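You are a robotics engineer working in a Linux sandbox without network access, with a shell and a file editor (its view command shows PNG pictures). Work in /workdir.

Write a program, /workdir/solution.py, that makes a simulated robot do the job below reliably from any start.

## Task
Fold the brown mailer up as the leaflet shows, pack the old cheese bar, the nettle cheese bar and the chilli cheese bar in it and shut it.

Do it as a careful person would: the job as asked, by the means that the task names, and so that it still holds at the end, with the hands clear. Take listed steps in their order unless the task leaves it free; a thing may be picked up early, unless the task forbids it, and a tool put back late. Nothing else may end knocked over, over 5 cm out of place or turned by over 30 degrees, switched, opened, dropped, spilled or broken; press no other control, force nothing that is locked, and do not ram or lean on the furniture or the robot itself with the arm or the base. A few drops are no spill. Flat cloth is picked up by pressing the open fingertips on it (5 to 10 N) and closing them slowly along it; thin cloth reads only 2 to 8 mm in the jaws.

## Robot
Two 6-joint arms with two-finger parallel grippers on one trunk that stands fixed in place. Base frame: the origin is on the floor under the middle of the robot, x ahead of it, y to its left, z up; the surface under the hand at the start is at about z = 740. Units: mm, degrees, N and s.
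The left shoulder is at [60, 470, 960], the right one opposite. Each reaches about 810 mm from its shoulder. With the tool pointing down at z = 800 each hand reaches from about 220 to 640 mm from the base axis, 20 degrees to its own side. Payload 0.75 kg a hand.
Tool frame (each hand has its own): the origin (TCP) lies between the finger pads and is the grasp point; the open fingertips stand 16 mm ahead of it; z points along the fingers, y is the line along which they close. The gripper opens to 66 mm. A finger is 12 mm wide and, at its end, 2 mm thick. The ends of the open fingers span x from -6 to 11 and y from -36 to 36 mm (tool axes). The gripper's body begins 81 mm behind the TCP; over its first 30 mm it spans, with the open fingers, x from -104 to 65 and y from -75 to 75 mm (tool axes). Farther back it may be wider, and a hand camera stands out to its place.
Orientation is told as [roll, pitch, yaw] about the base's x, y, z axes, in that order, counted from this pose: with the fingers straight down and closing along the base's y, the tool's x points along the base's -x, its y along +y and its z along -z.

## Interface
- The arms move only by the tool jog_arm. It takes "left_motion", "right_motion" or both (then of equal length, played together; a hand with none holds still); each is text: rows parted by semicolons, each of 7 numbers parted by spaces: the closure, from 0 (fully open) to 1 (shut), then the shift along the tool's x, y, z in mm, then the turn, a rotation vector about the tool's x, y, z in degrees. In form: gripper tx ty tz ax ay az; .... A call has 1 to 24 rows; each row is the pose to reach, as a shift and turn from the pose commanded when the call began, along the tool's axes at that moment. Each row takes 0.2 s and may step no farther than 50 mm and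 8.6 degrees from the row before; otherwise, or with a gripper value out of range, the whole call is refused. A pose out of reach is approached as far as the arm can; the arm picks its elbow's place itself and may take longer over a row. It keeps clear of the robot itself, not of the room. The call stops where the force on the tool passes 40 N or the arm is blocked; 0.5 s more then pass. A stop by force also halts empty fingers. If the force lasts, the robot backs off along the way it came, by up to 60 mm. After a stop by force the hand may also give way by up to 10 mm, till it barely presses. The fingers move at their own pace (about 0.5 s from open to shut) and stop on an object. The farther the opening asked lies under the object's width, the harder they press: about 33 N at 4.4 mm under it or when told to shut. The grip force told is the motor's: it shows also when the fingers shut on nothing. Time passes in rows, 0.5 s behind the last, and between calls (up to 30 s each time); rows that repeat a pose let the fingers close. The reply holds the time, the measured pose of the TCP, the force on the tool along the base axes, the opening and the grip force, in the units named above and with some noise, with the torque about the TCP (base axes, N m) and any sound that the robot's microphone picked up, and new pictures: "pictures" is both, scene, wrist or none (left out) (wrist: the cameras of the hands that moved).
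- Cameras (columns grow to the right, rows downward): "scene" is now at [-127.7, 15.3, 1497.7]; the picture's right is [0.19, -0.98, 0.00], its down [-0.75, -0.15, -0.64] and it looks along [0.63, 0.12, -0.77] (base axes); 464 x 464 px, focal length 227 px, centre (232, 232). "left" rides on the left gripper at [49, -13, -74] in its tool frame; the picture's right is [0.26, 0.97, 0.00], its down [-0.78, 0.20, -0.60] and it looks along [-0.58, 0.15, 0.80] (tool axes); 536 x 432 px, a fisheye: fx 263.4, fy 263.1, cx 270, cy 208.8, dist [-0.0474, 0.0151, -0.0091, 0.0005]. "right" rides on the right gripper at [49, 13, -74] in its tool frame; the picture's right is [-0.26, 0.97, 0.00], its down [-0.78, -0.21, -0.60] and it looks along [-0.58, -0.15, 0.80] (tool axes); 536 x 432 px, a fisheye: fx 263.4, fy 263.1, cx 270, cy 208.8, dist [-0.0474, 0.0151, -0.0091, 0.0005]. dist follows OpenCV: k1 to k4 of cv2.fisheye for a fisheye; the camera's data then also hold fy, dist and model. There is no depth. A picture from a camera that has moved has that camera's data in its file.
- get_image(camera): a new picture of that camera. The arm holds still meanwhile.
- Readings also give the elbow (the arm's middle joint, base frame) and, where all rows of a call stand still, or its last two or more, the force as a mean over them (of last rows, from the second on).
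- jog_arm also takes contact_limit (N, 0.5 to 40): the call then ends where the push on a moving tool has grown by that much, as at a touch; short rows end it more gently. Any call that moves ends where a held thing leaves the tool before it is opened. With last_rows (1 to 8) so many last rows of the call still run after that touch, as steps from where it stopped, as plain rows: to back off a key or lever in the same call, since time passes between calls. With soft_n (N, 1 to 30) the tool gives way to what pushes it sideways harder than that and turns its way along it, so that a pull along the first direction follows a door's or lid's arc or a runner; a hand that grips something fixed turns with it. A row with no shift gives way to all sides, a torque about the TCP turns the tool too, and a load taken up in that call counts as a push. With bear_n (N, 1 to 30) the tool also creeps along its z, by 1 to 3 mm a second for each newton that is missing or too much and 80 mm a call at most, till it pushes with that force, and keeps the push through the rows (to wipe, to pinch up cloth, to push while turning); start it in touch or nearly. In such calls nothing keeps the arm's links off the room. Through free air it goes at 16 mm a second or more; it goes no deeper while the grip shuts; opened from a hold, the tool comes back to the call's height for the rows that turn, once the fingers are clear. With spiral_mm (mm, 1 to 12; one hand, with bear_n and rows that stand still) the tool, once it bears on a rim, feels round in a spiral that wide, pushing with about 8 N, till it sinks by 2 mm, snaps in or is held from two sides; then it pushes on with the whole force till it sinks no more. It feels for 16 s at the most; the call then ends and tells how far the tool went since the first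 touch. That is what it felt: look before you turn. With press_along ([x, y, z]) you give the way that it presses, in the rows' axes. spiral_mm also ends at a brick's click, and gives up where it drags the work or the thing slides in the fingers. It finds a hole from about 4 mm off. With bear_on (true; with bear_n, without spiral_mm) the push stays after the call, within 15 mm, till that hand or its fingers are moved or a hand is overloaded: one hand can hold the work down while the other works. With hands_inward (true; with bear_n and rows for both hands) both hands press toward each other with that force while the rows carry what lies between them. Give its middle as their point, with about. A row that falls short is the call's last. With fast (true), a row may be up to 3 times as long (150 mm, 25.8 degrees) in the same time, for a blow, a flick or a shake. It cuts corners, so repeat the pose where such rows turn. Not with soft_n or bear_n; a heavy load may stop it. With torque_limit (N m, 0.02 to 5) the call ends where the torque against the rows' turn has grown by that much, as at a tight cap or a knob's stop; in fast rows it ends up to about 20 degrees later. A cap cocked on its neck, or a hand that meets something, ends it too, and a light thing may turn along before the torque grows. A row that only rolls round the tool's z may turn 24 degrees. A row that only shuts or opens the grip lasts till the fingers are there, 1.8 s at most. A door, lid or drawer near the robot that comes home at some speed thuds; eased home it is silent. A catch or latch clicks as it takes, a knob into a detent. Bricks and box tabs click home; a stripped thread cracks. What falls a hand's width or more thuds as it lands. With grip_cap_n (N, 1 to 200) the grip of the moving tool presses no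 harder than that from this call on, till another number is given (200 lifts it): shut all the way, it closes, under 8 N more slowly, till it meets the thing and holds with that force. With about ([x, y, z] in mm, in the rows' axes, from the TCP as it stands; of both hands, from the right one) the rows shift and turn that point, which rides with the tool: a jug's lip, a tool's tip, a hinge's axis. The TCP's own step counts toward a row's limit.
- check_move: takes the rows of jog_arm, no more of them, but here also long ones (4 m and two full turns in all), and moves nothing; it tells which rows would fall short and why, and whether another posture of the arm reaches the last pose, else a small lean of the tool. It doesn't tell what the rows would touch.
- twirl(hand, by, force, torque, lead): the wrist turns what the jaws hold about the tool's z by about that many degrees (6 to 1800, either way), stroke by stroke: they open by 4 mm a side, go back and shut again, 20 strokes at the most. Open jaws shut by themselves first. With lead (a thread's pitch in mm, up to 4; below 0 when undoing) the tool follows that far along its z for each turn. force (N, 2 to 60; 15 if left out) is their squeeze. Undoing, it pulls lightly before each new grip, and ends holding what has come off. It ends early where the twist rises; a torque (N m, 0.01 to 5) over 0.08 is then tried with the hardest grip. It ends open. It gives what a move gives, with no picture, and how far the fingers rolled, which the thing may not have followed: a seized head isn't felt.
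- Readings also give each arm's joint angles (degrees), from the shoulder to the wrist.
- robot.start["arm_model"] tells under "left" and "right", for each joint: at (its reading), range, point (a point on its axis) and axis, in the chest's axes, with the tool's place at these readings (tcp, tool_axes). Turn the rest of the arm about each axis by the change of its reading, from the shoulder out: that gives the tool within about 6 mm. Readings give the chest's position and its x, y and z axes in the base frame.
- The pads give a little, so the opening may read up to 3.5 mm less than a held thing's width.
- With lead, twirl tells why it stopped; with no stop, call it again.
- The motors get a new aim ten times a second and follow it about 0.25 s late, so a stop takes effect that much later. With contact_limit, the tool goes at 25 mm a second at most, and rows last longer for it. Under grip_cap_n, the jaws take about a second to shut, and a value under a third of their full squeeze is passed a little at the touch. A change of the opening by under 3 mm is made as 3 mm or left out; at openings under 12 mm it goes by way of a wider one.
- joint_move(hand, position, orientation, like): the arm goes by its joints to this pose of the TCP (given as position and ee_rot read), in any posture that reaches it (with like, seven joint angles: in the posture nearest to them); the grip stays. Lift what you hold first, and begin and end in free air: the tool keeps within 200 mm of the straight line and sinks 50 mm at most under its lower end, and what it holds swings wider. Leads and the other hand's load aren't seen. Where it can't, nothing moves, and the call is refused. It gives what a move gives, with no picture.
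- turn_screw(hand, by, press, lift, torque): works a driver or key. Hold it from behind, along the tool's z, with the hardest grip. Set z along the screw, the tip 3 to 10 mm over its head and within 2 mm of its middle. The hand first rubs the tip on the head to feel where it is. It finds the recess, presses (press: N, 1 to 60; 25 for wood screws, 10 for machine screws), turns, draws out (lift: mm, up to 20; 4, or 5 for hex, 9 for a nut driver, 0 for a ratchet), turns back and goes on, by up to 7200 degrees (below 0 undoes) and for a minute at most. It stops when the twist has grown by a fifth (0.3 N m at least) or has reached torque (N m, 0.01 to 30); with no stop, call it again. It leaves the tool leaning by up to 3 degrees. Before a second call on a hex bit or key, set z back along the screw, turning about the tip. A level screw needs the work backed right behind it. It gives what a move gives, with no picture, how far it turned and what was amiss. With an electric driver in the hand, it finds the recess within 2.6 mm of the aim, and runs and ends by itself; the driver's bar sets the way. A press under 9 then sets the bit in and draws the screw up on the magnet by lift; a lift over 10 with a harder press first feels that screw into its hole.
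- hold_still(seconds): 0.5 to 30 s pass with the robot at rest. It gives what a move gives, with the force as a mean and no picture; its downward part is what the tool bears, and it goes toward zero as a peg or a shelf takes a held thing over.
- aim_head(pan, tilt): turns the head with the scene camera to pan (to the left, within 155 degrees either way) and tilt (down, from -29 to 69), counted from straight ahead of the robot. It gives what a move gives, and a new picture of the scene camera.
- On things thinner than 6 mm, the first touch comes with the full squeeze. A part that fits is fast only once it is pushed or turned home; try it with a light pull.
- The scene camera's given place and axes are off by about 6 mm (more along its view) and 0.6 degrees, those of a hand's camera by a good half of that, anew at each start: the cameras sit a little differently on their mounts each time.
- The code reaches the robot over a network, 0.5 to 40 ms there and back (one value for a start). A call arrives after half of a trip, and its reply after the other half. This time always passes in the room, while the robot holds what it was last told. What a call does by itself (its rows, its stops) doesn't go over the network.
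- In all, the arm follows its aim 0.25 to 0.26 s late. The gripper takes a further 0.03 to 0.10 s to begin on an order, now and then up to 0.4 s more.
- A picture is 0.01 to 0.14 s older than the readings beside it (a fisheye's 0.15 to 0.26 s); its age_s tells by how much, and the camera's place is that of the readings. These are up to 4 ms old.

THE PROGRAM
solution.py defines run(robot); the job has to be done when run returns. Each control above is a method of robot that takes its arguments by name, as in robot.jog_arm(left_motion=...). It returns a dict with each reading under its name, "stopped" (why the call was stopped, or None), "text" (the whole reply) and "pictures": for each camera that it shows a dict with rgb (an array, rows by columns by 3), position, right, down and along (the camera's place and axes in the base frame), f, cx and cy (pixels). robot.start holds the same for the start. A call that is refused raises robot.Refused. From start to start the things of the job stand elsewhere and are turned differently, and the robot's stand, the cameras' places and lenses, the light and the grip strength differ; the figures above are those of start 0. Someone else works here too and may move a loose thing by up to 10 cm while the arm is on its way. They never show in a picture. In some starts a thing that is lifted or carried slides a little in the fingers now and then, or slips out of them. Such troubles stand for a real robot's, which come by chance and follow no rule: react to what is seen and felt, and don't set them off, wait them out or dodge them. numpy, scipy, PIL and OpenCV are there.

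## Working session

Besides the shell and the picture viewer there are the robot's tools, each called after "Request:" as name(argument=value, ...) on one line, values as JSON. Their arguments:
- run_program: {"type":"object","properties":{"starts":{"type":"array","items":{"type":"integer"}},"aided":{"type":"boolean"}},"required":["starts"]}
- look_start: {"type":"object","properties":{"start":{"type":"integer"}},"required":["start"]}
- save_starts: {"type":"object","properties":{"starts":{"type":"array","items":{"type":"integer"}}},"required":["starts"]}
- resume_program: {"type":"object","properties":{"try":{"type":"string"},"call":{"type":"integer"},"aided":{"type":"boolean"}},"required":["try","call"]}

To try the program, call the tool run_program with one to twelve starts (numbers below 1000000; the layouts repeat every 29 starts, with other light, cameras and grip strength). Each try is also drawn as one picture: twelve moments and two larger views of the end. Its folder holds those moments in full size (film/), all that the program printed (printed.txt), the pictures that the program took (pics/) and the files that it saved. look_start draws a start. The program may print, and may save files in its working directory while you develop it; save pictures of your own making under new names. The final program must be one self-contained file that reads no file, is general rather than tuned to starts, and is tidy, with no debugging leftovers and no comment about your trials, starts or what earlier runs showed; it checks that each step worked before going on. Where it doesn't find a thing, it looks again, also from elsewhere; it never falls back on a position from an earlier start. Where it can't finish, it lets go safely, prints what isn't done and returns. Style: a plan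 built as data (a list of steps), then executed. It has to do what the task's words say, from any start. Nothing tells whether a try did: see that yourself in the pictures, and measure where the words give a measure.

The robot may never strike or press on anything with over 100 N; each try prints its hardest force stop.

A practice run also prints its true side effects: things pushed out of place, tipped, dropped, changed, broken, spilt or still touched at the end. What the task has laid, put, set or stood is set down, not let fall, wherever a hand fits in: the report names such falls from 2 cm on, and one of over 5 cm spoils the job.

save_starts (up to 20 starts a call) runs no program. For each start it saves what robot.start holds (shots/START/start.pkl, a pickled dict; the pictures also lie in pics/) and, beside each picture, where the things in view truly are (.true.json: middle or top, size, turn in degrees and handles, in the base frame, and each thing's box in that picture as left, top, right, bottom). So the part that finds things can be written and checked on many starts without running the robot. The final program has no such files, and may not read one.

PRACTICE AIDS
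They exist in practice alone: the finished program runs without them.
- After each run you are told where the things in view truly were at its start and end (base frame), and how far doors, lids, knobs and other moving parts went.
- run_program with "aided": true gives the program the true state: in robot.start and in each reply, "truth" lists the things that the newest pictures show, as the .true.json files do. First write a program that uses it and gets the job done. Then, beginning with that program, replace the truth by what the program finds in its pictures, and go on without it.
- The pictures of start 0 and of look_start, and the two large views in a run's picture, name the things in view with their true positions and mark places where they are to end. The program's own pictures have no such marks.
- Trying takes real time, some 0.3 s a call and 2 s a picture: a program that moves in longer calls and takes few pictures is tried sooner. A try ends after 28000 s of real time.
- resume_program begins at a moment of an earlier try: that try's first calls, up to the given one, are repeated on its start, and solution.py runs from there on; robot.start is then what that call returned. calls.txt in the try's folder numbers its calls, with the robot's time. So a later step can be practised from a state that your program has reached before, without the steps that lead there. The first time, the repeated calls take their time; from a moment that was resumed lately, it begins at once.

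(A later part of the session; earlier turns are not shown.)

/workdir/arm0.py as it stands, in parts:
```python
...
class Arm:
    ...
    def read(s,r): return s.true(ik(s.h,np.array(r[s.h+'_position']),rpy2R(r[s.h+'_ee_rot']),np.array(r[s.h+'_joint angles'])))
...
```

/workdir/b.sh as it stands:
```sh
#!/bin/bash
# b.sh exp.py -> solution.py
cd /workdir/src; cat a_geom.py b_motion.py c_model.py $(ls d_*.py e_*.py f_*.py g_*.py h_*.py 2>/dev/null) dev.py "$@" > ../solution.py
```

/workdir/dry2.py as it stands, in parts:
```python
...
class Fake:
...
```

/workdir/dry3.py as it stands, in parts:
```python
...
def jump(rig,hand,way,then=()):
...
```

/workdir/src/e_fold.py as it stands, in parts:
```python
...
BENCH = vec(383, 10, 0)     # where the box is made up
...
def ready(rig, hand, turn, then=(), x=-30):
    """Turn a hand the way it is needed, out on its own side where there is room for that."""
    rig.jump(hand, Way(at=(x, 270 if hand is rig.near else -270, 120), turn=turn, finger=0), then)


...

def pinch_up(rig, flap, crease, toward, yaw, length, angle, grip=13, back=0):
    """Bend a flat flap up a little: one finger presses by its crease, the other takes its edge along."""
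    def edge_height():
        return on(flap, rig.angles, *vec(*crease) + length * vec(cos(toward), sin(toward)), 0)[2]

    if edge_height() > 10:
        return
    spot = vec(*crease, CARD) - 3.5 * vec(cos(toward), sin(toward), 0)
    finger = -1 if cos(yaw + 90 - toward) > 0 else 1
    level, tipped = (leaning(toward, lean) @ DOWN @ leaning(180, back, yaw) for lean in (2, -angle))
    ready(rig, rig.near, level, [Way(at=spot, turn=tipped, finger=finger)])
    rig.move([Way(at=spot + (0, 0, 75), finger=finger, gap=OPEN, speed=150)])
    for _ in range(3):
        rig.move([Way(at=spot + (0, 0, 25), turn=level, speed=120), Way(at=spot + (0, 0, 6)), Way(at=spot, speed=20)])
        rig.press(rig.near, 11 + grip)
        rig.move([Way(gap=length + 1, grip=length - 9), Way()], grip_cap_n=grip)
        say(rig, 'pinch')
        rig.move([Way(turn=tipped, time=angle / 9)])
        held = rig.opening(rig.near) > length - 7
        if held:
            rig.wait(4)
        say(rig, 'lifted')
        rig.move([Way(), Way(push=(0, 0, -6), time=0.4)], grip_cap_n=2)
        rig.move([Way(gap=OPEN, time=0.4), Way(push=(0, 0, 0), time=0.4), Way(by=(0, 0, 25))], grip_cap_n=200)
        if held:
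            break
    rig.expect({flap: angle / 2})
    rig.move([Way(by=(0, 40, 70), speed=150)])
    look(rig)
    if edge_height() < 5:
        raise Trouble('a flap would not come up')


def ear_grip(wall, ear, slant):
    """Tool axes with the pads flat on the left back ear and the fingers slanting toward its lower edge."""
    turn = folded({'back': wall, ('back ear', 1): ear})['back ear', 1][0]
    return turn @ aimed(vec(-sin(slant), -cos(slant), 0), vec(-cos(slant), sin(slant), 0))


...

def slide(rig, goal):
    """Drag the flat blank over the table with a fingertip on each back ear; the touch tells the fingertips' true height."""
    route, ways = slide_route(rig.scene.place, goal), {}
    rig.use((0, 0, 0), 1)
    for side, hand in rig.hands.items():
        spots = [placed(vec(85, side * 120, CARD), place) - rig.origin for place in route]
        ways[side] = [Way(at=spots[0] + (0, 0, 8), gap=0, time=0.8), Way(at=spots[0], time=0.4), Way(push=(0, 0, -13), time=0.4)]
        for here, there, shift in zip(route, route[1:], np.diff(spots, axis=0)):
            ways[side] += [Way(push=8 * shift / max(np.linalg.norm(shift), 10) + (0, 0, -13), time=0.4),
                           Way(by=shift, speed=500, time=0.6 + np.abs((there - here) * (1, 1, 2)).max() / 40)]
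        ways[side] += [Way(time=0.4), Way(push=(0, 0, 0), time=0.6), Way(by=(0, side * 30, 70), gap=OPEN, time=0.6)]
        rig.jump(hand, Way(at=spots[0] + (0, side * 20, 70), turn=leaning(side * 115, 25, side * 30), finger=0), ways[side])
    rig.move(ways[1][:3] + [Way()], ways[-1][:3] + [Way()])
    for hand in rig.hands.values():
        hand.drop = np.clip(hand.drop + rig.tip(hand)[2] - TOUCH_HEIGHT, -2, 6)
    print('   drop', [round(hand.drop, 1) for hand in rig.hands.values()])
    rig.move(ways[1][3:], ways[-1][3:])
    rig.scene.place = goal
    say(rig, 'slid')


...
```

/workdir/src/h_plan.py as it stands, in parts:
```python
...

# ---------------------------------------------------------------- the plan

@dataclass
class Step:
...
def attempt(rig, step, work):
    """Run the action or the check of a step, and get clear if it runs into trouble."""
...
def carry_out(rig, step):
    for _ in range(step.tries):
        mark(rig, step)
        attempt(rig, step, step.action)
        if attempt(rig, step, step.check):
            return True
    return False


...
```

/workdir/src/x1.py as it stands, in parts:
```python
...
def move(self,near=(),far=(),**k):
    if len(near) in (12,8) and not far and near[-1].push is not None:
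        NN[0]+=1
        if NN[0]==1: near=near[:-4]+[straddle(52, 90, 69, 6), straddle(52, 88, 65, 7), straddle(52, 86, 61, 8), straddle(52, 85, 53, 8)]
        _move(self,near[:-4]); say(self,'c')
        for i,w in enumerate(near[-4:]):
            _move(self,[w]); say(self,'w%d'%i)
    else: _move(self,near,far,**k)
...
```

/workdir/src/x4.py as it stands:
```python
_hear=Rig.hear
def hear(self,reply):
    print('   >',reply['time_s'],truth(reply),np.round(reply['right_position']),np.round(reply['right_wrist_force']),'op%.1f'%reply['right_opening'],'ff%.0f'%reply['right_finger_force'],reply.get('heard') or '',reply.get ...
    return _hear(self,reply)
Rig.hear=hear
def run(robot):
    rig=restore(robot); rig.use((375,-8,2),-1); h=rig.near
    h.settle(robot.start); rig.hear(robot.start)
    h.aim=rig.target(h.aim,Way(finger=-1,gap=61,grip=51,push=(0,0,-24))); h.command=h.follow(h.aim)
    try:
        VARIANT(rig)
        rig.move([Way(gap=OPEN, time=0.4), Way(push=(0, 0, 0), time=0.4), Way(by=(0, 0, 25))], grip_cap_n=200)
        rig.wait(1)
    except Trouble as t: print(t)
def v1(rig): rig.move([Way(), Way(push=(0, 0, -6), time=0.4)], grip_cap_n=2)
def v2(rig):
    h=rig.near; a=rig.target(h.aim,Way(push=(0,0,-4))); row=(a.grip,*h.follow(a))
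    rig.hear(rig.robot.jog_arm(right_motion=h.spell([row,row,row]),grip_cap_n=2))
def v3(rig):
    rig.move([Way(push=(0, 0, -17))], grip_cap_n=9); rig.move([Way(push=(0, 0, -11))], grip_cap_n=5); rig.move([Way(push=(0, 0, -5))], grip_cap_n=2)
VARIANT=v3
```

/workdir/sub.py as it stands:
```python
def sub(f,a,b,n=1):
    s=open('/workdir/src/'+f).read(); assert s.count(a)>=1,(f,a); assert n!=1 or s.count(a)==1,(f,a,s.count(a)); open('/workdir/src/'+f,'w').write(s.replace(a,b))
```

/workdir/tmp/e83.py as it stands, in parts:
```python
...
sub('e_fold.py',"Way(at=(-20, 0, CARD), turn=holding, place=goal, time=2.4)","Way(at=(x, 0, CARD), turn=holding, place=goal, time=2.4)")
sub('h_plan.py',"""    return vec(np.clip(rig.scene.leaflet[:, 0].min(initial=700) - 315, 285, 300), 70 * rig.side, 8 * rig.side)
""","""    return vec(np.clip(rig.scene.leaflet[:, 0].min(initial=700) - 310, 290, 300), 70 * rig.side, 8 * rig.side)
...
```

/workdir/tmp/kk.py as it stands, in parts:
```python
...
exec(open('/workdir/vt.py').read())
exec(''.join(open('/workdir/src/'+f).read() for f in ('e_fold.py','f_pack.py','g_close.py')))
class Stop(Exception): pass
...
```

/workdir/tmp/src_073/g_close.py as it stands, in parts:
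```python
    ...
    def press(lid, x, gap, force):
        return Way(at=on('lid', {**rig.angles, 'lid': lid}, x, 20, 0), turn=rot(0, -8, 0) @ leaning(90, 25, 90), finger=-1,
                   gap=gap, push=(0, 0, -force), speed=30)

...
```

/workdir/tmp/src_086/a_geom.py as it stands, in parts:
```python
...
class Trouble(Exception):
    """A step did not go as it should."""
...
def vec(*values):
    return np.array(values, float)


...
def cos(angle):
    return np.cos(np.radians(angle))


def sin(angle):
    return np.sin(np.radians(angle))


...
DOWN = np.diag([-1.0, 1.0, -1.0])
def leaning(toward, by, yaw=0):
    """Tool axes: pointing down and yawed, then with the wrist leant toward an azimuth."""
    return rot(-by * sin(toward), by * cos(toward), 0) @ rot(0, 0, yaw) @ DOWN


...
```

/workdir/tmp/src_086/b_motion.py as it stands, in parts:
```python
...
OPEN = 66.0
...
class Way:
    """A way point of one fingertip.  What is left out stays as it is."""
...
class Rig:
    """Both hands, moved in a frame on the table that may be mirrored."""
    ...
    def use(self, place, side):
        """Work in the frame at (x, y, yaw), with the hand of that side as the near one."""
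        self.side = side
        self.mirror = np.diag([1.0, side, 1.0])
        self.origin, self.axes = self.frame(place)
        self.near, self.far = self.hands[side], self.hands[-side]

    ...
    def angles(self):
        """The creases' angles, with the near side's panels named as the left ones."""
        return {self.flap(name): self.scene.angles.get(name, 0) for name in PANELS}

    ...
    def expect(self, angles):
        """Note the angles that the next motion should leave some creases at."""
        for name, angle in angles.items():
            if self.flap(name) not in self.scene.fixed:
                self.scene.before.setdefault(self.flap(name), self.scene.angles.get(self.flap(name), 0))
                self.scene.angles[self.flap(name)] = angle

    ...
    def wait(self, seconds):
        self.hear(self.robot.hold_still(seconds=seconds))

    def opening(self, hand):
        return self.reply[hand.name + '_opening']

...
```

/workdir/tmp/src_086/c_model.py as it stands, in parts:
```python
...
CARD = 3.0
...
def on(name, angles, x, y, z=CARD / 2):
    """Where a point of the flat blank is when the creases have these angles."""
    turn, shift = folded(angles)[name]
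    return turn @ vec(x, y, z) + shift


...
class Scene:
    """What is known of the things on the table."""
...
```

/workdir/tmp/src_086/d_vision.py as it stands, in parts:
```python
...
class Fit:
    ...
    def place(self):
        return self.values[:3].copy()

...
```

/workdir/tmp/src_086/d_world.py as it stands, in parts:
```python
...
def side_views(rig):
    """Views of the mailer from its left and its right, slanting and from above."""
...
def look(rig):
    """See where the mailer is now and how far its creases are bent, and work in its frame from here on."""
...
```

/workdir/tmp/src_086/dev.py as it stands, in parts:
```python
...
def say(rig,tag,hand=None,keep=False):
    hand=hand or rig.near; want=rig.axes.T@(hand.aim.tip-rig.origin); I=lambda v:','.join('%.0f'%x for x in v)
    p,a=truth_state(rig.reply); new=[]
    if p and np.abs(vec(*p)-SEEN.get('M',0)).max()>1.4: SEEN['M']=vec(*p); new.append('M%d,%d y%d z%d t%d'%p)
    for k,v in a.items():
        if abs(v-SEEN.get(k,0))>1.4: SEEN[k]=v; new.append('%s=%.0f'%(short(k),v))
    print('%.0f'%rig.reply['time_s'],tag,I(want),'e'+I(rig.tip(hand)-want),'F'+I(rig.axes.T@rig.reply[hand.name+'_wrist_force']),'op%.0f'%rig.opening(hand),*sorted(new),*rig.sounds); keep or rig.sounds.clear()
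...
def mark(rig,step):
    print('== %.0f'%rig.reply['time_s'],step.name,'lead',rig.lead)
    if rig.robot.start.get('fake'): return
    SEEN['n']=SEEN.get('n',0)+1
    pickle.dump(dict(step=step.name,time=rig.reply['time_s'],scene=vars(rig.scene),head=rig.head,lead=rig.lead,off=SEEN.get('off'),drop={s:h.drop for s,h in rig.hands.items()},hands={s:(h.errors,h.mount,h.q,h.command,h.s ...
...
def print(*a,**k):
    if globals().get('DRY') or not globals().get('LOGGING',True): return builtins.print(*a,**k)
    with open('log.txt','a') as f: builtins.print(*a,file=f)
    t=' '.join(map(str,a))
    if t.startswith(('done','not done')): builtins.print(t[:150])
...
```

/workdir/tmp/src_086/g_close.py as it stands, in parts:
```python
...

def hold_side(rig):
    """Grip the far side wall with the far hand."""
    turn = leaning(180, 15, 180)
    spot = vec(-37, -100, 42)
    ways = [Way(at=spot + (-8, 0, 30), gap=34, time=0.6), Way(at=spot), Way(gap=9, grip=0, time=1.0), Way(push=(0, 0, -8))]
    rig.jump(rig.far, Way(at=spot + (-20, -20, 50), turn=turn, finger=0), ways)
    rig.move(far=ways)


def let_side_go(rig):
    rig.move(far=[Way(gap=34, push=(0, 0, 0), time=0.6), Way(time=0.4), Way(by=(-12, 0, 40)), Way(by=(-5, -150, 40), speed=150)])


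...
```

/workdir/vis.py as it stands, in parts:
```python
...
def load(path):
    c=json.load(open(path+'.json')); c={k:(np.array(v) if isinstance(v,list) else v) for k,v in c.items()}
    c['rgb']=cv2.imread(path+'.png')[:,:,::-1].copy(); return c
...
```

Request:
resume_program(try="runs/086_start40", call=220, aided=true)

```text
start 40: the program ran to its end; ended at 311 s after 3 calls; force stops 0; side effects: none; picture: runs/093_start40/film.png
truly, at the start (base frame, mm): brown mailer middle [342.0, -30.0, 741.0], turned -74.0 degrees; old cheese bar middle [581.0, 212.0, 749.0], turned 157.0 degrees; brown mailer inside top [346.0, -29.0, 743.0], turned -74.0 degrees; nettle cheese bar middle [538.0, 345.0, 749.0], turned -44.0 degrees; chilli cheese bar middle [528.0, -352.0, 749.0], turned -137.0 degrees; brown mailer right outer wall middle [378.0, -158.0, 741.0], turned to -0.0 degrees (shut 90.0, open 0.0); brown mailer left back ear middle [392.0, 115.0, 741.0], turned to 0.0 degrees (shut 90.0, open 0.0); brown mailer right front ear middle [292.0, -175.0, 741.0], turned to -0.0 degrees (shut 90.0, open 0.0); brown mailer left inner wall middle [289.0, 161.0, 741.0], turned to 0.0 degrees (shut 90.0, open 0.0); brown mailer left wall top middle [298.0, 130.0, 741.0], turned to 0.0 degrees (shut 90.0, open 0.0); brown mailer right wall top middle [387.0, -190.0, 741.0], turned to 0.0 degrees (shut 90.0, open 0.0); brown mailer left outer wall middle [307.0, 98.0, 741.0], turned to -0.0 degrees (shut 90.0, open 0.0); brown mailer front wall middle [257.0, -54.0, 741.0], turned to 0.0 degrees (shut 90.0, open 0.0); brown mailer left lid wing middle [482.0, 127.0, 741.0], turned to 0.0 degrees (shut 90.0, open 0.0); brown mailer right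 inner wall middle [395.0, -221.0, 741.0], turned to 0.0 degrees (shut 90.0, open 0.0); brown mailer right back ear middle [460.0, -128.0, 741.0], turned to 0.0 degrees (shut 90.0, open 0.0)
truly, at the end (base frame, mm): brown mailer middle [376.0, -6.0, 757.0], turned -88.0 degrees; old cheese bar middle [456.0, 426.0, 749.0], turned -155.0 degrees; brown mailer inside top [380.0, -5.0, 758.0], turned -88.0 degrees; nettle cheese bar middle [538.0, 345.0, 749.0], turned -44.0 degrees; brown mailer front wall middle [289.0, -9.0, 770.0], turned to 16.4 degrees (shut 90.0, open 0.0); brown mailer right front ear middle [295.0, -135.0, 773.0], turned to 1.1 degrees (shut 90.0, open 0.0); brown mailer right outer wall middle [381.0, -139.0, 760.0], turned to -0.4 degrees (shut 90.0, open 0.0); brown mailer left lid wing middle [487.0, 115.0, 854.0], turned to 0.0 degrees (shut 90.0, open 0.0); brown mailer right wall top middle [382.0, -171.0, 760.0], turned to 0.8 degrees (shut 90.0, open 0.0); brown mailer back wall middle [448.0, -2.0, 779.0], turned to 65.3 degrees (shut 90.0, open 0.0); brown mailer left front ear middle [285.0, 117.0, 767.0], turned to -0.0 degrees (shut 90.0, open 0.0); brown mailer left inner wall middle [368.0, 192.0, 749.0], turned to -0.1 degrees (shut 90.0, open 0.0); brown mailer left wall top middle [369.0, 160.0, 751.0], turned to -0.3 degrees (shut 90.0, open 0.0); brown mailer left back ear middle [443.0, 123.0, 775.0], turned to -1.1 degrees (shut 90.0, open 0.0); brown mailer right back ear middle [451.0, -128.0, 782.0], turned to 3.5 degrees (shut 90.0, open 0.0); brown mailer left outer wall middle [371.0, 127.0, 753.0], turned to -1.5 degrees (shut 90.0, open 0.0)
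truly, parts that move: brown mailer right outer wall turns from 90 (shut) to 0 (open) degrees: -0 at the start, -0.4 to 0.4 on the way, -0.4 at the end; brown mailer left back ear turns from 90 (shut) to 0 (open) degrees: 0 at the start, -1.1 to 0 on the way, -1.1 at the end; brown mailer right front ear turns from 90 (shut) to 0 (open) degrees: -0 at the start, -0 to 1.2 on the way, 1.1 at the end; brown mailer left inner wall turns from 90 (shut) to 0 (open) degrees: 0 at the start, -0.1 to 0 on the way, -0.1 at the end; brown mailer left wall top turns from 90 (shut) to 0 (open) degrees: 0 at the start, -0.3 to 0 on the way, -0.3 at the end; brown mailer right wall top turns from 90 (shut) to 0 (open) degrees: 0 at the start, 0 to 1 on the way, 0.8 at the end; brown mailer left outer wall turns from 90 (shut) to 0 (open) degrees: -0 at the start, -1.5 to -0 on the way, -1.5 at the end; brown mailer front wall turns from 90 (shut) to 0 (open) degrees: 0 at the start, 0 to 36.2 on the way, 16.4 at the end
```

```bash
cd /workdir; cat $(ls -d runs/* | tail -1)/log.txt; sed -i 's/^VARIANT=v2/VARIANT=v3/' src/x4.py; python3 res.py 086_start40 4 1 "raise the front wall" x4.py
```

```text
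   > 306.3 M374,-3 y2 z741 t0 Rbe=4 b=81 f=36 [299. -44. 773.] [-6. -8. 27.] op56.8 ff13  
   > 307.6 M373,-2 y2 z742 t0 Rbe=4 b=72 f=17 [301. -43. 774.] [ 0.  1. -1.] op49.9 ff0  stopped in row 3 (right hand): the held thing left the tool; the commanded pose is now the measured one
   > 309.4 M376,-5 y2 z758 t2 Rbe=4 b=67 f=16 [297. -46. 796.] [ 4.  4. -5.] op65.5 ff0  
   > 310.9 M376,-6 y2 z757 t3 Rbe=4 b=65 f=16 [297. -46. 796.] [ 3.  4. -4.] op65.5 ff0  
086_start40 raise the front wall call 204
```

Request:
resume_program(try="runs/086_start40", call=220, aided=true)

```text
start 40: the program ran to its end; ended at 307 s after 1 calls; force stops 1, the hardest at 52 N; side effects: cheese mailer is still touched; cheese mailer front is still touched; picture: runs/094_start40/film.png
truly, at the start (base frame, mm): brown mailer middle [342.0, -30.0, 741.0], turned -74.0 degrees; old cheese bar middle [581.0, 212.0, 749.0], turned 157.0 degrees; brown mailer inside top [346.0, -29.0, 743.0], turned -74.0 degrees; nettle cheese bar middle [538.0, 345.0, 749.0], turned -44.0 degrees; chilli cheese bar middle [528.0, -352.0, 749.0], turned -137.0 degrees; brown mailer right outer wall middle [378.0, -158.0, 741.0], turned to -0.0 degrees (shut 90.0, open 0.0); brown mailer left back ear middle [392.0, 115.0, 741.0], turned to 0.0 degrees (shut 90.0, open 0.0); brown mailer right front ear middle [292.0, -175.0, 741.0], turned to -0.0 degrees (shut 90.0, open 0.0); brown mailer left inner wall middle [289.0, 161.0, 741.0], turned to 0.0 degrees (shut 90.0, open 0.0); brown mailer left wall top middle [298.0, 130.0, 741.0], turned to 0.0 degrees (shut 90.0, open 0.0); brown mailer right wall top middle [387.0, -190.0, 741.0], turned to 0.0 degrees (shut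 90.0, open 0.0); brown mailer left outer wall middle [307.0, 98.0, 741.0], turned to -0.0 degrees (shut 90.0, open 0.0); brown mailer front wall middle [257.0, -54.0, 741.0], turned to 0.0 degrees (shut 90.0, open 0.0); brown mailer left lid wing middle [482.0, 127.0, 741.0], turned to 0.0 degrees (shut 90.0, open 0.0); brown mailer right inner wall middle [395.0, -221.0, 741.0], turned to 0.0 degrees (shut 90.0, open 0.0); brown mailer right back ear middle [460.0, -128.0, 741.0], turned to 0.0 degrees (shut 90.0, open 0.0)
truly, at the end (base frame, mm): brown mailer middle [374.0, -2.0, 742.0], turned -87.0 degrees; old cheese bar middle [456.0, 426.0, 749.0], turned -155.0 degrees; brown mailer inside top [378.0, -2.0, 743.0], turned -87.0 degrees; nettle cheese bar middle [538.0, 345.0, 749.0], turned -44.0 degrees; brown mailer front wall middle [291.0, -6.0, 758.0], turned to 33.8 degrees (shut 90.0, open 0.0); brown mailer right front ear middle [298.0, -132.0, 758.0], turned to 1.2 degrees (shut 90.0, open 0.0); brown mailer left lid wing middle [449.0, 115.0, 857.0], turned to 0.1 degrees (shut 90.0, open 0.0); brown mailer right outer wall middle [381.0, -135.0, 742.0], turned to 0.2 degrees (shut 90.0, open 0.0); brown mailer back wall middle [439.0, 1.0, 771.0], turned to 79.8 degrees (shut 90.0, open 0.0); brown mailer right wall top middle [382.0, -168.0, 742.0], turned to 1.0 degrees (shut 90.0, open 0.0); brown mailer right back ear middle [443.0, -125.0, 770.0], turned to 4.0 degrees (shut 90.0, open 0.0); brown mailer left front ear middle [286.0, 120.0, 757.0], turned to -0.0 degrees (shut 90.0, open 0.0); brown mailer left back ear middle [433.0, 127.0, 769.0], turned to -1.1 degrees (shut 90.0, open 0.0); brown mailer left inner wall middle [365.0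, 196.0, 742.0], turned to -0.0 degrees (shut 90.0, open 0.0); brown mailer right inner wall middle [384.0, -200.0, 743.0], turned to 1.0 degrees (shut 90.0, open 0.0); brown mailer left wall top middle [367.0, 164.0, 742.0], turned to -0.0 degrees (shut 90.0, open 0.0)
truly, parts that move: brown mailer right outer wall turns from 90 (shut) to 0 (open) degrees: -0 at the start, -0 to 0.4 on the way, 0.2 at the end; brown mailer left back ear turns from 90 (shut) to 0 (open) degrees: 0 at the start, -1.1 to 0 on the way, -1.1 at the end; brown mailer right front ear turns from 90 (shut) to 0 (open) degrees: -0 at the start, -0 to 1.2 on the way, 1.2 at the end; brown mailer left inner wall turns from 90 (shut) to 0 (open) degrees: 0 at the start, 0 to 0 on the way, -0 at the end; brown mailer left wall top turns from 90 (shut) to 0 (open) degrees: 0 at the start, 0 to 0 on the way, -0 at the end; brown mailer right wall top turns from 90 (shut) to 0 (open) degrees: 0 at the start, 0 to 1 on the way, 1 at the end; brown mailer left outer wall turns from 90 (shut) to 0 (open) degrees: -0 at the start, -0 to -0 on the way, -0 at the end; brown mailer front wall turns from 90 (shut) to 0 (open) degrees: 0 at the start, 0 to 36.2 on the way, 33.8 at the end
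```

```bash
cd /workdir; cat $(ls -d runs/* | tail -1)/log.txt
```

```text
   > 306.3 M374,-3 y2 z741 t0 Rbe=4 b=81 f=36 [299. -44. 773.] [-6. -8. 27.] op56.8 ff13  
   > 307.3 M374,-2 y3 z741 t0 Rbe=4 b=80 f=34 [300. -44. 774.] [-0. -0.  2.] op57.1 ff10  stopped in row 1 (right hand): the force on the tool passed its limit at 52 N (the readings are from after the stop); the commanded pose is now the measured one
stopped in row 1 (right hand): the force on the tool passed its limit at 52 N (the readings are from after the stop); the commanded pose is now the measured one
```

```bash
cd /workdir
python3 - <<'EOF'
import glob,re
n=0
for f in sorted(glob.glob('runs/0[78]*/log.txt')):
    L=open(f).read().split('\n')
    for i,l in enumerate(L):
        if ' pinch ' in l:
            n+=1
            if i+2<len(L) and ' pinch ' in L[i+2]:
                print(f[5:17]); print('\n'.join('    '+x[:100] for x in L[i:i+5]))
print(n)
EOF
grep -h -A1 "lifted" runs/08[0-9]_*/log.txt | grep LOOK | grep -o "\(f\|[LR]be\|[LR]i\)=[0-9-]*\(([0-9]*)\|?\)\?" | sort | uniq -c | awk '{printf "%s:%s ",$2,$1}'
```

```text
072_start0/l
    187 pinch 87,97,3 e-3,3,-4 F-2,3,16 op56
    192 lifted 87,97,3 e-3,3,-3 F-4,4,18 op46
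    197 pinch 87,97,3 e-3,2,-4 F-3,2,20 op56
    206 lifted 87,97,3 e-3,2,-3 F-5,6,22 op54 Lbe=38
    213 LOOK 293,73,6 d-1.0,0.5,0.2 m0.95/438 Lbe=19
072_start0/l
    402 pinch -55,35,3 e-2,2,-2 F-2,3,25 op52 f=86
    406 lifted -55,35,3 e-2,3,-2 F-2,4,23 op50
    411 pinch -55,35,3 e-3,2,-2 F-2,4,23 op52 M364,8 y-5 z742 t0
    415 lifted -55,35,3 e-3,3,-2 F-4,7,24 op50
    420 pinch -55,35,3 e-2,3,-2 F0,1,21 op53 b=81
072_start0/l
    411 pinch -55,35,3 e-3,2,-2 F-2,4,23 op52 M364,8 y-5 z742 t0
    415 lifted -55,35,3 e-3,3,-2 F-4,7,24 op50
    420 pinch -55,35,3 e-2,3,-2 F0,1,21 op53 b=81
    424 lifted -55,35,3 e-1,4,-2 F-2,6,24 op50
    430 LOOK 368,7,-5 d0.9,1.3,0.2 m0.70/428 f=-49? Lo=-4(0)
072_start0/l
    452 pinch -56,35,3 e-3,1,-2 F-1,3,23 op52
    455 lifted -56,35,3 e-3,2,-2 F-3,5,24 op50
    460 pinch -56,35,3 e-3,2,-2 F-1,4,27 op52
    464 lifted -56,35,3 e-3,2,-2 F-3,6,24 op51
    469 pinch -56,35,3 e-3,2,-2 F-2,5,25 op52
072_start0/l
    460 pinch -56,35,3 e-3,2,-2 F-1,4,27 op52
    464 lifted -56,35,3 e-3,2,-2 F-3,6,24 op51
    469 pinch -56,35,3 e-3,2,-2 F-2,5,25 op52
    473 lifted -56,35,3 e-3,3,-2 F-3,5,24 op50
    479 LOOK 367,7,-4 d0.5,1.5,0.4 m0.70/430 f=-49? Lfe=-6(-10) Lo=-5(0)
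072_start11/
    330 pinch -56,35,3 e-3,1,-0 F-1,3,25 op51 f=86
    333 lifted -56,35,3 e-3,1,0 F-4,4,25 op49
    339 pinch -56,35,3 e-4,1,-1 F-3,4,25 op52 M361,-7 y4 z742 t0
    342 lifted -56,35,3 e-3,1,0 F-4,5,25 op50
    348 pinch -56,35,3 e-3,1,-0 F-3,4,26 op52
072_start11/
    339 pinch -56,35,3 e-4,1,-1 F-3,4,25 op52 M361,-7 y4 z742 t0
    342 lifted -56,35,3 e-3,1,0 F-4,5,25 op50
    348 pinch -56,35,3 e-3,1,-0 F-3,4,26 op52
    351 lifted -56,35,3 e-3,1,0 F-3,3,22 op50
    357 LOOK 365,-13,4 d-0.3,-0.2,0.9 m0.72/439 f=-49?
072_start11/
    379 pinch -56,35,3 e-4,1,-0 F-3,3,26 op52 M359,-7 y4 z742 t0 b=80
    383 lifted -56,35,3 e-3,1,0 F-4,6,25 op50
    388 pinch -56,35,3 e-3,1,-0 F-3,5,25 op52
    392 lifted -56,35,3 e-2,2,-0 F-3,6,24 op50
    397 pinch -56,35,3 e-3,1,-0 F-1,3,24 op52 M357,-6 y4 z742 t0
072_start11/
    388 pinch -56,35,3 e-3,1,-0 F-3,5,25 op52
    392 lifted -56,35,3 e-2,2,-0 F-3,6,24 op50
    397 pinch -56,35,3 e-3,1,-0 F-1,3,24 op52 M357,-6 y4 z742 t0
    401 lifted -56,35,3 e-3,2,-0 F-4,5,25 op50
    407 LOOK 362,-13,4 d0.3,-0.7,0.6 m0.71/439 f=-49?
072_start19/
    346 pinch -56,35,3 e-4,2,-1 F-3,4,26 op52 f=86
    350 lifted -56,35,3 e-3,2,-0 F-5,5,26 op50
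    355 pinch -56,35,3 e-3,2,-0 F-3,3,24 op54 b=80
    359 lifted -56,35,3 e-3,2,-0 F-4,6,25 op49
    364 pinch -56,35,3 e-3,2,-1 F-3,5,25 op53
072_start19/
    355 pinch -56,35,3 e-3,2,-0 F-3,3,24 op54 b=80
    359 lifted -56,35,3 e-3,2,-0 F-4,6,25 op49
    364 pinch -56,35,3 e-3,2,-1 F-3,5,25 op53
    368 lifted -56,35,3 e-2,3,-0 F-4,5,24 op51
    374 LOOK 367,6,-3 d-0.7,-0.2,0.2 m0.70/414 f=-49?
072_start19/
    396 pinch -56,35,3 e-2,1,-1 F-1,2,25 op51 M367,9 y-3 z742 t0
    400 lifted -56,35,3 e-2,2,-0 F-4,6,24 op49
    405 pinch -56,35,3 e-4,1,-0 F-2,4,25 op52
    408 lifted -56,35,3 e-3,1,0 F-4,5,25 op50
    414 pinch -56,35,3 e-3,1,-1 F-3,4,26 op51
072_start19/
    405 pinch -56,35,3 e-4,1,-0 F-2,4,25 op52
    408 lifted -56,35,3 e-3,1,0 F-4,5,25 op50
    414 pinch -56,35,3 e-3,1,-1 F-3,4,26 op51
    418 lifted -56,35,3 e-3,1,0 F-4,6,25 op49
    424 LOOK 366,6,-3 d-0.8,-0.4,-0.6 m0.71/413 f=-49?
073_start0/l
    222 pinch 87,96,-0 e-1,2,-0 F-5,7,25 op57
    226 lifted 87,96,-0 e-1,2,1 F-3,4,22 op46 Lbe=10
    233 pinch 87,96,-0 e-2,2,-0 F-6,8,25 op56
    242 lifted 87,96,-0 e-2,1,0 F-6,6,24 op53 Lbe=48
    255 LOOK 290,72,6 d-0.8,0.6,-0.1 m0.97/1137 Lbe=25
082_start17/
    220 pinch 87,97,-0 e-3,1,-0 F-5,7,27 op57
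    224 lifted 87,97,-0 e-3,1,1 F-4,4,21 op45 Rbe=2
    232 pinch 87,97,-0 e-2,3,0 F-4,5,24 op54
    241 lifted 87,97,-0 e-2,2,0 F-7,8,26 op53 Rbe=38
    256 LOOK 305,-59,-7 d0.6,-0.7,0.1 m0.95/1188 Rbe=22(18)
086_start40/
    286 pinch -55,35,3 e-3,0,-0 F-5,5,25 op60 b=83
    290 lifted -55,35,3 e-6,1,0 F-1,2,24 op50 f=7
    298 pinch -55,35,3 e-3,1,-0 F-6,6,27 op57 M374,-3 y2 z742 t0 b=81
    306 lifted -55,35,3 e-2,1,-1 F-6,8,28 op57 f=36
    raise the front wall: stopped in row 3 (right hand): the force on the tool passed its limit at 52 N 
086_start56/
    240 pinch 87,96,2 e-1,1,-0 F-5,5,23 op58
    244 lifted 87,96,2 e-1,1,1 F-1,2,19 op45
    252 pinch 87,96,2 e-0,1,-0 F-1,4,22 op58
    257 lifted 87,96,2 e-0,1,1 F-1,3,19 op46
    265 pinch 87,96,2 e-1,1,0 F-2,5,21 op57 M304,-68 y-9 z742 t0
086_start56/
    252 pinch 87,96,2 e-0,1,-0 F-1,4,22 op58
    257 lifted 87,96,2 e-0,1,1 F-1,3,19 op46
    265 pinch 87,96,2 e-1,1,0 F-2,5,21 op57 M304,-68 y-9 z742 t0
    274 lifted 87,96,2 e-0,1,1 F-4,7,25 op54 Rbe=38
    289 LOOK 302,-64,-8 d-0.1,0.4,0.1 m0.96/1232 Rbe=18
197
Lbe=18:1 Lbe=18(14):1 Lbe=19:2 Lbe=19(14):1 Lbe=20(17):1 Lbe=24(18):3 Lbe=80(84):1 Lbe=82(86):6 Lbe=83(86):1 Li=15:5 Li=16:1 Li=16(12):1 Li=16(13):2 Li=16(14):1 Li=17:1 Li=17(12):1 Li=17(14):3 Li=18(14):3 Li=18(15):1 Li=19(14):3 Li=19(15):1 Li=4:4 Li=4(0):5 Li=5:2 Li=5(1):1 Rbe=-2:1 Rbe=14:1 Rbe=18:1 Rbe=18(13):1 Rbe=18(14):1 Rbe=19:6 Rbe=20:2 Rbe=20(18):1 Rbe=22(18):1 Rbe=22(19):1 Rbe=81(87):2 Rbe=82(86):4 Rbe=82(87):3 Rbe=82(88):1 Rbe=83(87):3 Rbe=84(87):1 Ri=15:2 Ri=16:1 Ri=16(10):1 Ri=16(14):1 Ri=17:2 Ri=17(14):5 Ri=18(13):2 Ri=18(14):4 Ri=19(14):4 Ri=19(15):1 Ri=20(14):1 Ri=20(15):2 Ri=92(88):1 f=11?:7 f=12?:5 f=13?:8 f=14?:2 f=22?:1 
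```

```bash
cd /workdir; cat dry3.py; cat dry2.py | head -80; python3 - <<'EOF'
import glob,re,numpy as np
P=[]
for f in sorted(glob.glob('runs/08[2-6]*/log.txt')):
    t=open(f).read()
    if 'raise the front' not in t: continue
    t=t[t.index('raise the front'):]
    p=np.array([list(map(float,m)) for m in re.findall(r'LOOK (-?\d+),(-?\d+),(-?\d+)',t)])
    if len(p): print(f[5:17],p.min(0),p.max(0))
EOF
```

```text
"""kinematic margins of the steps under scattered places and arm errors: python3 dry3.py N [step words]"""
import sys, pickle, glob, collections, io, contextlib, copy
src=open('dry2.py').read(); exec(src[:src.index('for st in map')])
N=int(sys.argv[1]); words=sys.argv[2:]; rng=np.random.default_rng(1); E=np.load('tmp/errors.npy')
Fake.check=lambda *a:None
def swing(rig,hand,q,splits=3):
    hand.q,hand.command,hand.slack=q,chain(hand.side,q)[:2],np.zeros(7); hand.aim=Aim(*hand.true_pose(q),gap=hand.aim.gap,grip=hand.aim.grip); fake.q[hand.name]=q; rig.reply=fake.reply()
Rig.swing=swing; Rig.route=lambda rig,h,q:[q]
ROOM=[]
def follow(h,aim):
    q0=h.q; r=_follow(h,aim); ROOM.append((room(h.q),605-Rig.stretch(h,aim),-np.abs(h.q-q0).max())); return r
Hand.follow=follow
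import traceback
_jump=Rig.jump; WHY=[]
def jump(rig,hand,way,then=()):
    try: return _jump(rig,hand,way,then)
    except Trouble:
        aim=rig.target(hand.aim,way); aims=[aim]+rig.path(aim,then); st=[rig.stretch(hand,a) for a in aims]; options=[hand.readings_for(a.tcp,a.tool) for a in aims]
        out='/'.join(f.name for f in traceback.extract_stack()[-3:-1])+' st%.0f@%d/%d'%(max(st),np.argmax(st),len(st)); rs=[]
        if all(options):
            for start in options[0]:
                track=[start]
                for c in options[1:]: track.append(track[-1]+wrap(nearest(c,track[-1])-track[-1]))
                r=[room(q) for q in track]; i=int(np.argmin(r)); rs.append((r[i],' room%.0f@%d %s'%(r[i],i,np.round(np.delete(track[i],2)))))
            out+=max(rs)[1]
        WHY.append(out); raise
Rig.jump=jump
states={}
for f in sorted(glob.glob('runs/078_start1/state*.pkl')):
    k=pickle.load(open(f,'rb')); states.setdefault(k['step'],k)
for step in build_plan()[2:]:
    if words and not any(w in step.name for w in words) or step.name not in states: continue
    k=states[step.name]; bad=[]; worst=np.full(3,999.)
    for i in range(N):
        fake=Fake(1); rig=Rig(fake,Scene(**copy.deepcopy(k['scene']))); rig.lead=rng.choice((1,-1))
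        mid=vec(298,69,7) if 'back wall' in step.name else vec(372,6,-3) if 'raise' in step.name or 'ears' in step.name else vec(384,4,-3)
        rig.scene.place=(mid+rng.uniform(-1,1,3)*((12,12,6) if 'back wall' in step.name else (20,18,10)))*(1,rig.lead,rig.lead); p=rig.scene.place.copy()
        for h in rig.hands.values(): h.errors=E.mean(0)+1.2*E.std(0)*rng.normal(size=17)
        out=io.StringIO(); ROOM.clear()
        with contextlib.redirect_stdout(out): attempt(rig,step,step.action)
        t=[l for l in out.getvalue().split('\n') if l.startswith(step.name)]
        if t: bad.append('%s %s'%(np.round(p),WHY.pop() if WHY else t[0][len(step.name)+6:]))
        elif ROOM: worst=np.minimum(worst,np.min(ROOM,0))
    print(step.name,'bad %d/%d'%(len(bad),N),'room,reach,rate',worst,*['\n    '+b for b in bad[:5]],flush=True)
"""dry run of the whole plan on saved layouts, vision replaced by truth: python3 dry2.py [starts]"""
import sys, pickle, json, time, numpy as np, io, contextlib
G={'DRY':1}; exec(open('solution.py').read(),G); globals().update({k:v for k,v in G.items() if not k.startswith('__')})
def shot(s):
    r=pickle.load(open(f'/workdir/shots/{s}/start.pkl','rb')); T={}
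    for cam in ('scene','left','right'):
        t=json.load(open(f'/workdir/shots/{s}/pics/000_{cam}.true.json')); T.update({x['name']:x for x in (t['things'] if isinstance(t,dict) else t)})
    return r,T
LOW=[]
class Fake:
    class Refused(Exception): pass
    def __init__(s,start):
        s.start,s.T=shot(start); s.t=0; s.start['fake']=True; s.q={n:np.array(s.start[n+'_joint angles']) for n in ('left','right')}; s.rig=None; s.worst={}; s.step=''; s.calls=0; s.log=[]
    def reply(s):
        s.calls+=1; r={'stopped':None,'time_s':s.t,'pictures':{},'fake':True,'heard':'click'}
        for n,sd_ in (('left',1),('right',-1)):
            p,R=chain(sd_,s.q[n])[:2]; r.update({n+'_position':p.tolist(),n+'_ee_rot':Rotation.from_matrix(R@DOWN).as_euler('xyz',degrees=True).tolist(),n+'_joint angles':s.q[n].tolist(),n+'_opening':s.rig.hands[sd_].aim.gap,n+'_wrist_force':[0,0,0],n+'_finger_force':0})
        return r
    def note(s,k,v,lim):
        if v<lim: s.worst[s.step,k]=min(s.worst.get((s.step,k),99),v)
    def check(s,h,tcp,tool,gap,jump):
        sc=s.rig.scene; o=s.rig.hands[-h.side].aim; far=np.array([[0,0,0.]])
        t=clearance(tcp,tool,gap,far)
        for k,P,lim in [('leaf',sc.leaflet,10),('base',BASE_POINTS,6)]+[(n,placed(BAR_POINTS,b),3) for n,b in sc.bars.items() if np.linalg.norm(tcp[:2]-b[:2])>25]+([('box',sc.mailer_points(),5),('hand',outline_points(o.tcp,o.tool),15)] if jump else []):
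            c=clearance(tcp,tool,gap,P,bool(h.load) and jump)
            if c<t: s.note(k+'J'*jump,c,lim)
        s.note('table',t,4); LOW.append((s.step,sc.place,s.rig.lead,tcp,tool,gap))
    def joint_move(s,hand,position,orientation,like):
        h=s.rig.hands[1 if hand=='left' else -1]; q0=s.q[hand]; q1=np.array(like)
        for t in np.linspace(0,1,5)[1:]: s.check(h,*h.true_pose(q0+(q1-q0)*t),h.aim.gap,True)
        s.t+=.8+np.abs(q1-q0).max()/60; s.q[hand]=q1; return s.reply()
    def jog_arm(s,**k):
        for n in ('left','right'):
            if n+'_motion' in k:
                rows=np.array([[float(x) for x in r.split()] for r in k[n+'_motion'].split(';')]); d=np.diff(np.vstack([np.zeros(7),rows]),axis=0)
                st=[np.linalg.norm(rotvec(rot(*a[4:]).T@rot(*b[4:]))) for a,b in zip(np.vstack([np.zeros(7),rows]),rows)]
                s.note('STEP',50-np.linalg.norm(d[:,1:4],axis=1).max(),0); s.note('TURN',8.6-max(st),0)
                s.q[n]=s.rig.hands[1 if n=='left' else -1].q
        s.t+=len(rows)*.2+.5; return s.reply()
    def hold_still(s,seconds): s.t+=seconds; return s.reply()
_init=Rig.__init__; _follow=Hand.follow
def init(self,robot,scene): _init(self,robot,scene); robot.rig=self
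def follow(h,aim):
    r=_follow(h,aim); fake.n=getattr(fake,'n',0)+1
    if fake.n%3==0: fake.check(h,aim.tcp,aim.tool,aim.gap,False); fake.note('reach',603-Rig.stretch(h,aim),0); fake.note('limit',room(h.q),2)
    return r
Rig.__init__=init; Hand.follow=follow
def survey_(rig):
    for side in (1,-1): park(rig,side)
    sc=rig.scene
    if sc.place is None:
        T=fake.T; m=T['brown mailer']; sc.place=vec(*m['centre'][:2],m['yaw']+90); sc.bars={n:vec(*T[n+' cheese bar']['centre'][:2],T[n+' cheese bar']['yaw']) for n in BAR_COLOURS}
        sc.leaflet=find_leaflet(View(fake.start['pictures']['scene'])); sc.table=np.array([(x,y,740.) for x in range(250,700,6) for y in range(-450,490,6)])
def look_(rig):
    side=rig.side; side_views(rig); rig.scene.before={}; rig.use(rig.scene.place,side); return [None]
def learn(rig): rig.learnt=True
def mark_(rig,step): fake.step=step.name[:22]; fake.log.append('%s@%.0f'%(step.name[:12],fake.t))
G['spot_in_box']=lambda rig,name: vec(0,0) if name in rig.scene.packed else None
G.update(survey=survey_,find_things=survey_,look=look_,learn_arms=learn,snapshots=lambda rig,*h:[None]*len(h),hand_view=lambda h,p:None,find_bar=lambda v,n,mid,size,base=0:(1,vec(*mid)),say=lambda *a,**k:None,foot=lambda *a:None,mark=mark_)
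for st in map(int,sys.argv[1:] or range(29)):
    fake=Fake(st); t=time.time(); out=io.StringIO()
    with contextlib.redirect_stdout(out): G['run'](fake)
    L=[l.strip() for l in out.getvalue().split('\n') if l and not l.startswith('    in box') and 'None' not in l]
    print(st,'lead',fake.rig.lead,'t%.0f c%d cpu%.0f'%(fake.t,fake.calls,time.time()-t),' | '.join(L)[:400],'\n     ',' '.join('%s/%s:%.0f'%(a[:14],b,v) for (a,b),v in fake.worst.items()),flush=True)
pickle.dump(LOW,open('tmp/low.pkl','wb'))
082_start14/ [374. -14.   2.] [392.  -7.   3.]
082_start15/ [366.  -9.   6.] [380.  -1.  10.]
082_start16/ [368.   6.  -7.] [375.  15.  -5.]
082_start17/ [368.  -9.   6.] [385.  -1.   8.]
082_start18/ [367.  -9.   4.] [384.   0.   7.]
082_start21/ [371. -10.   4.] [392.   6.   9.]
082_start23/ [373. -21.   3.] [392.  -7.   5.]
082_start24/ [376.  -6.   1.] [396.  -1.   6.]
082_start26/ [367.  10.  -6.] [389.  17.  -3.]
082_start27/ [368.  -9.   6.] [381.  -3.   9.]
082_start28/ [374.   8.  -3.] [387.  14.  -2.]
086_start32/ [378. -11.   1.] [396.  -2.   4.]
086_start34/ [375.   5.  -3.] [389.   9.  -2.]
086_start36/ [374.   6.  -1.] [385.  13.  -0.]
086_start40/ [381. -93.   2.] [392. -85.   4.]
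086_start41/ [379. -13.   0.] [392.  -4.   1.]
086_start44/ [375. -11.   2.] [392.   0.   6.]
086_start45/ [382.   0.  -3.] [400.   7.  -1.]
086_start47/ [357. -70. -29.] [379.  15.  -3.]
086_start49/ [372.   1.  -6.] [389.   8.  -4.]
086_start51/ [382.   2.  -2.] [393.   9.   1.]
086_start54/ [380.  -7.   1.] [398.   0.   4.]
086_start56/ [380.  -7.   1.] [396.   1.   2.]
```

```bash
cd /workdir; cp -r src tmp/src_095; python3 - <<'EOF'
from sub import sub
s=open('src/e_fold.py').read()
a=s.index('def pinch_up('); b=s.index('def ear_grip(')
s=s[:a]+'''def pinch_up(rig, flap, crease, toward, yaw, length, angle, grip=13, back=0):
    """Bend a flat flap up a little: one finger presses by its crease, the other takes its edge along."""
    def raised():
        return on(flap, rig.angles, *vec(*crease) + length * vec(cos(toward), sin(toward)), 0)[2] > 8

    spot = vec(*crease, CARD) - 3.5 * vec(cos(toward), sin(toward), 0)
    finger = -1 if cos(yaw + 90 - toward) > 0 else 1
    level, tipped = (leaning(toward, lean) @ DOWN @ leaning(180, back, yaw) for lean in (2, -angle))
    for _ in range(3):
        if raised():
            return
        ready(rig, rig.near, level, [Way(at=spot, turn=tipped, finger=finger)])
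        rig.move([Way(at=spot + (0, 0, 75), finger=finger, gap=OPEN, speed=150), Way(at=spot + (0, 0, 25), turn=level, speed=120),
                  Way(at=spot + (0, 0, 6)), Way(at=spot, speed=20)])
        rig.press(rig.near, 11 + grip)
        rig.move([Way(gap=length + 1, grip=length - 9), Way()], grip_cap_n=grip)
        say(rig, 'pinch')
        rig.move([Way(turn=tipped, time=angle / 9)])
        if rig.opening(rig.near) > length - 7:
            rig.expect({flap: angle / 2})
            rig.wait(4)
        say(rig, 'lifted')
        rig.move([Way(), Way(push=(0, 0, -6), time=0.4)], grip_cap_n=2)
        rig.move([Way(gap=OPEN, time=0.4), Way(push=(0, 0, 0), time=0.4), Way(by=(0, 0, 25))], grip_cap_n=200)
        rig.move([Way(by=(0, 40, 70), speed=150)])
        look(rig)
    if not raised():
        raise Trouble('a flap would not come up')


'''+s[b:]
open('src/e_fold.py','w').write(s)
sub('e_fold.py','''def slide(rig, goal):
    """Drag the flat blank over the table with a fingertip on each back ear; the touch tells the fingertips' true height."""''','''def slide(rig, goal, x=85, y=120, yaw=30):
    """Drag the mailer over the table with a fingertip on a flat flap of each side; the touch tells the fingertips' true height."""''')
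sub('e_fold.py','vec(85, side * 120, CARD)','vec(x, side * y, CARD)')
sub('e_fold.py','turn=leaning(side * 115, 25, side * 30)','turn=leaning(side * 115, 25, side * yaw)')
sub('g_close.py','''def hold_side(rig):
    """Grip the far side wall with the far hand."""
    turn = leaning(180, 15, 180)
    spot = vec(-37, -100, 42)
    ways = [Way(at=spot + (-8, 0, 30), gap=34, time=0.6), Way(at=spot), Way(gap=9, grip=0, time=1.0), Way(push=(0, 0, -8))]
    rig.jump(rig.far, Way(at=spot + (-20, -20, 50), turn=turn, finger=0), ways)
    rig.move(far=ways)
''','''def hold_side(rig, goal=None):
    """Grip the far side wall with the far hand, and hold the box down or move it to a place."""
    turn, spot = leaning(180, 15, 180), vec(-37, -100, 42)
    ways = [Way(at=spot + (-8, 0, 30), gap=34, time=0.6), Way(at=spot), Way(gap=9, grip=0, time=1.0)]
    ways += [Way(push=(0, 0, -8))] if goal is None else [Way(time=0.6), Way(at=spot, turn=turn, place=goal, time=3), Way(time=0.6)]
    rig.jump(rig.far, Way(at=spot + (-20, -20, 50), turn=turn, finger=0), ways)
    rig.move(far=ways)
''')
sub('h_plan.py','''# ---------------------------------------------------------------- the plan
''','''def return_to_bench(rig):
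    """Move the open box back if it has been pushed off the bench: by a rolled side wall, or else by its flat side flaps."""
    scene, goal = rig.scene, BENCH * (1, 0, 0)
    if rig.angles['back'] < 55 or rig.angles['lid'] > 30 or (np.abs(scene.place - goal) < (25, 30, 14)).all():
        return
    rolled = [side for side in (1, -1) if ('outer', side) in scene.fixed]
    if rolled:
        rig.use(scene.place, -max(rolled, key=lambda side: side * scene.place[1]))
        hold_side(rig, goal)
        scene.place = goal
        rig.use(goal, rig.side)
        let_side_go(rig)
    elif all(scene.angles.get(('outer', side), 0) < 10 for side in (1, -1)):
        slide(rig, goal, -15, 135, 90)
    look(rig)


# ---------------------------------------------------------------- the plan
''')
sub('h_plan.py','''        mark(rig, step)
''','''        mark(rig, step)
        attempt(rig, step, return_to_bench)
''')
EOF
./b.sh; cat > dry4.py <<'EOF'
"""kinematics of return_to_bench from scattered places"""
import sys
src=open('dry3.py').read(); sys.argv=['x','20']; exec(src[:src.index('Fake.check=lambda')].replace("open('dry2.py')","open('dry2.py')"))
import traceback
for name,run_,n in (('front','086_start40',5),('ears','086_start40',7),('stand','086_start40',8),('roll2','086_start40',10),('pack','086_start40',11),('bend','086_start32',13),('tuck','086_start32',15)):
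    k=pickle.load(open(f'runs/{run_}/state{n:02d}.pkl','rb')); bad=[]; W={}
    for i in range(14):
        fake=Fake(1); rig=Rig(fake,Scene(**copy.deepcopy(k['scene']))); rig.scene.bars={}
        rig.scene.place=vec(383,0,0)+rng.uniform(-1,1,3)*(50,100,30); p=rig.scene.place.copy()
        for h in rig.hands.values(): h.errors=E.mean(0)+1.2*E.std(0)*rng.normal(size=17)
        out=io.StringIO(); step=Step('x',None,None,1)
        with contextlib.redirect_stdout(out):
            rig.use(p,1); side_views(rig); fake.worst={}; attempt(rig,step,return_to_bench)
        t=[l for l in out.getvalue().split('\n') if l.startswith('x:')]
        if t: bad.append('%s %s'%(np.round(p),t[0]))
        for (a,b),v in fake.worst.items(): W[b]=min(W.get(b,(99,)),(round(v),*np.round(p).tolist()))
    print(name,k['step'],len(bad),bad[:4],W,flush=True)
EOF
timeout 570 python3 dry4.py
```

```text
front raise the front wall 0 [] {'base': (0, 335.0, 35.0, 25.0)}
ears fold the right ears in 0 [] {'base': (0, 343.0, -43.0, 27.0)}
stand stand the walls upright 0 [] {'base': (0, 340.0, 4.0, -28.0)}
roll2 roll the left side wall in 0 [] {}
pack pack the old cheese bar 0 [] {}
bend bend the lid's left wing and its tuck 0 [] {}
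tuck bend the tuck square 0 [] {}
```

```bash
cd /workdir; python3 - <<'EOF'
from sub import sub
sub('h_plan.py','slide(rig, goal, -15, 135, 90)','slide(rig, goal, 0, 135, 90)')
EOF
python3 res.py 086_start40 5 1
```

```text
086_start40 raise the front wall call 238
```

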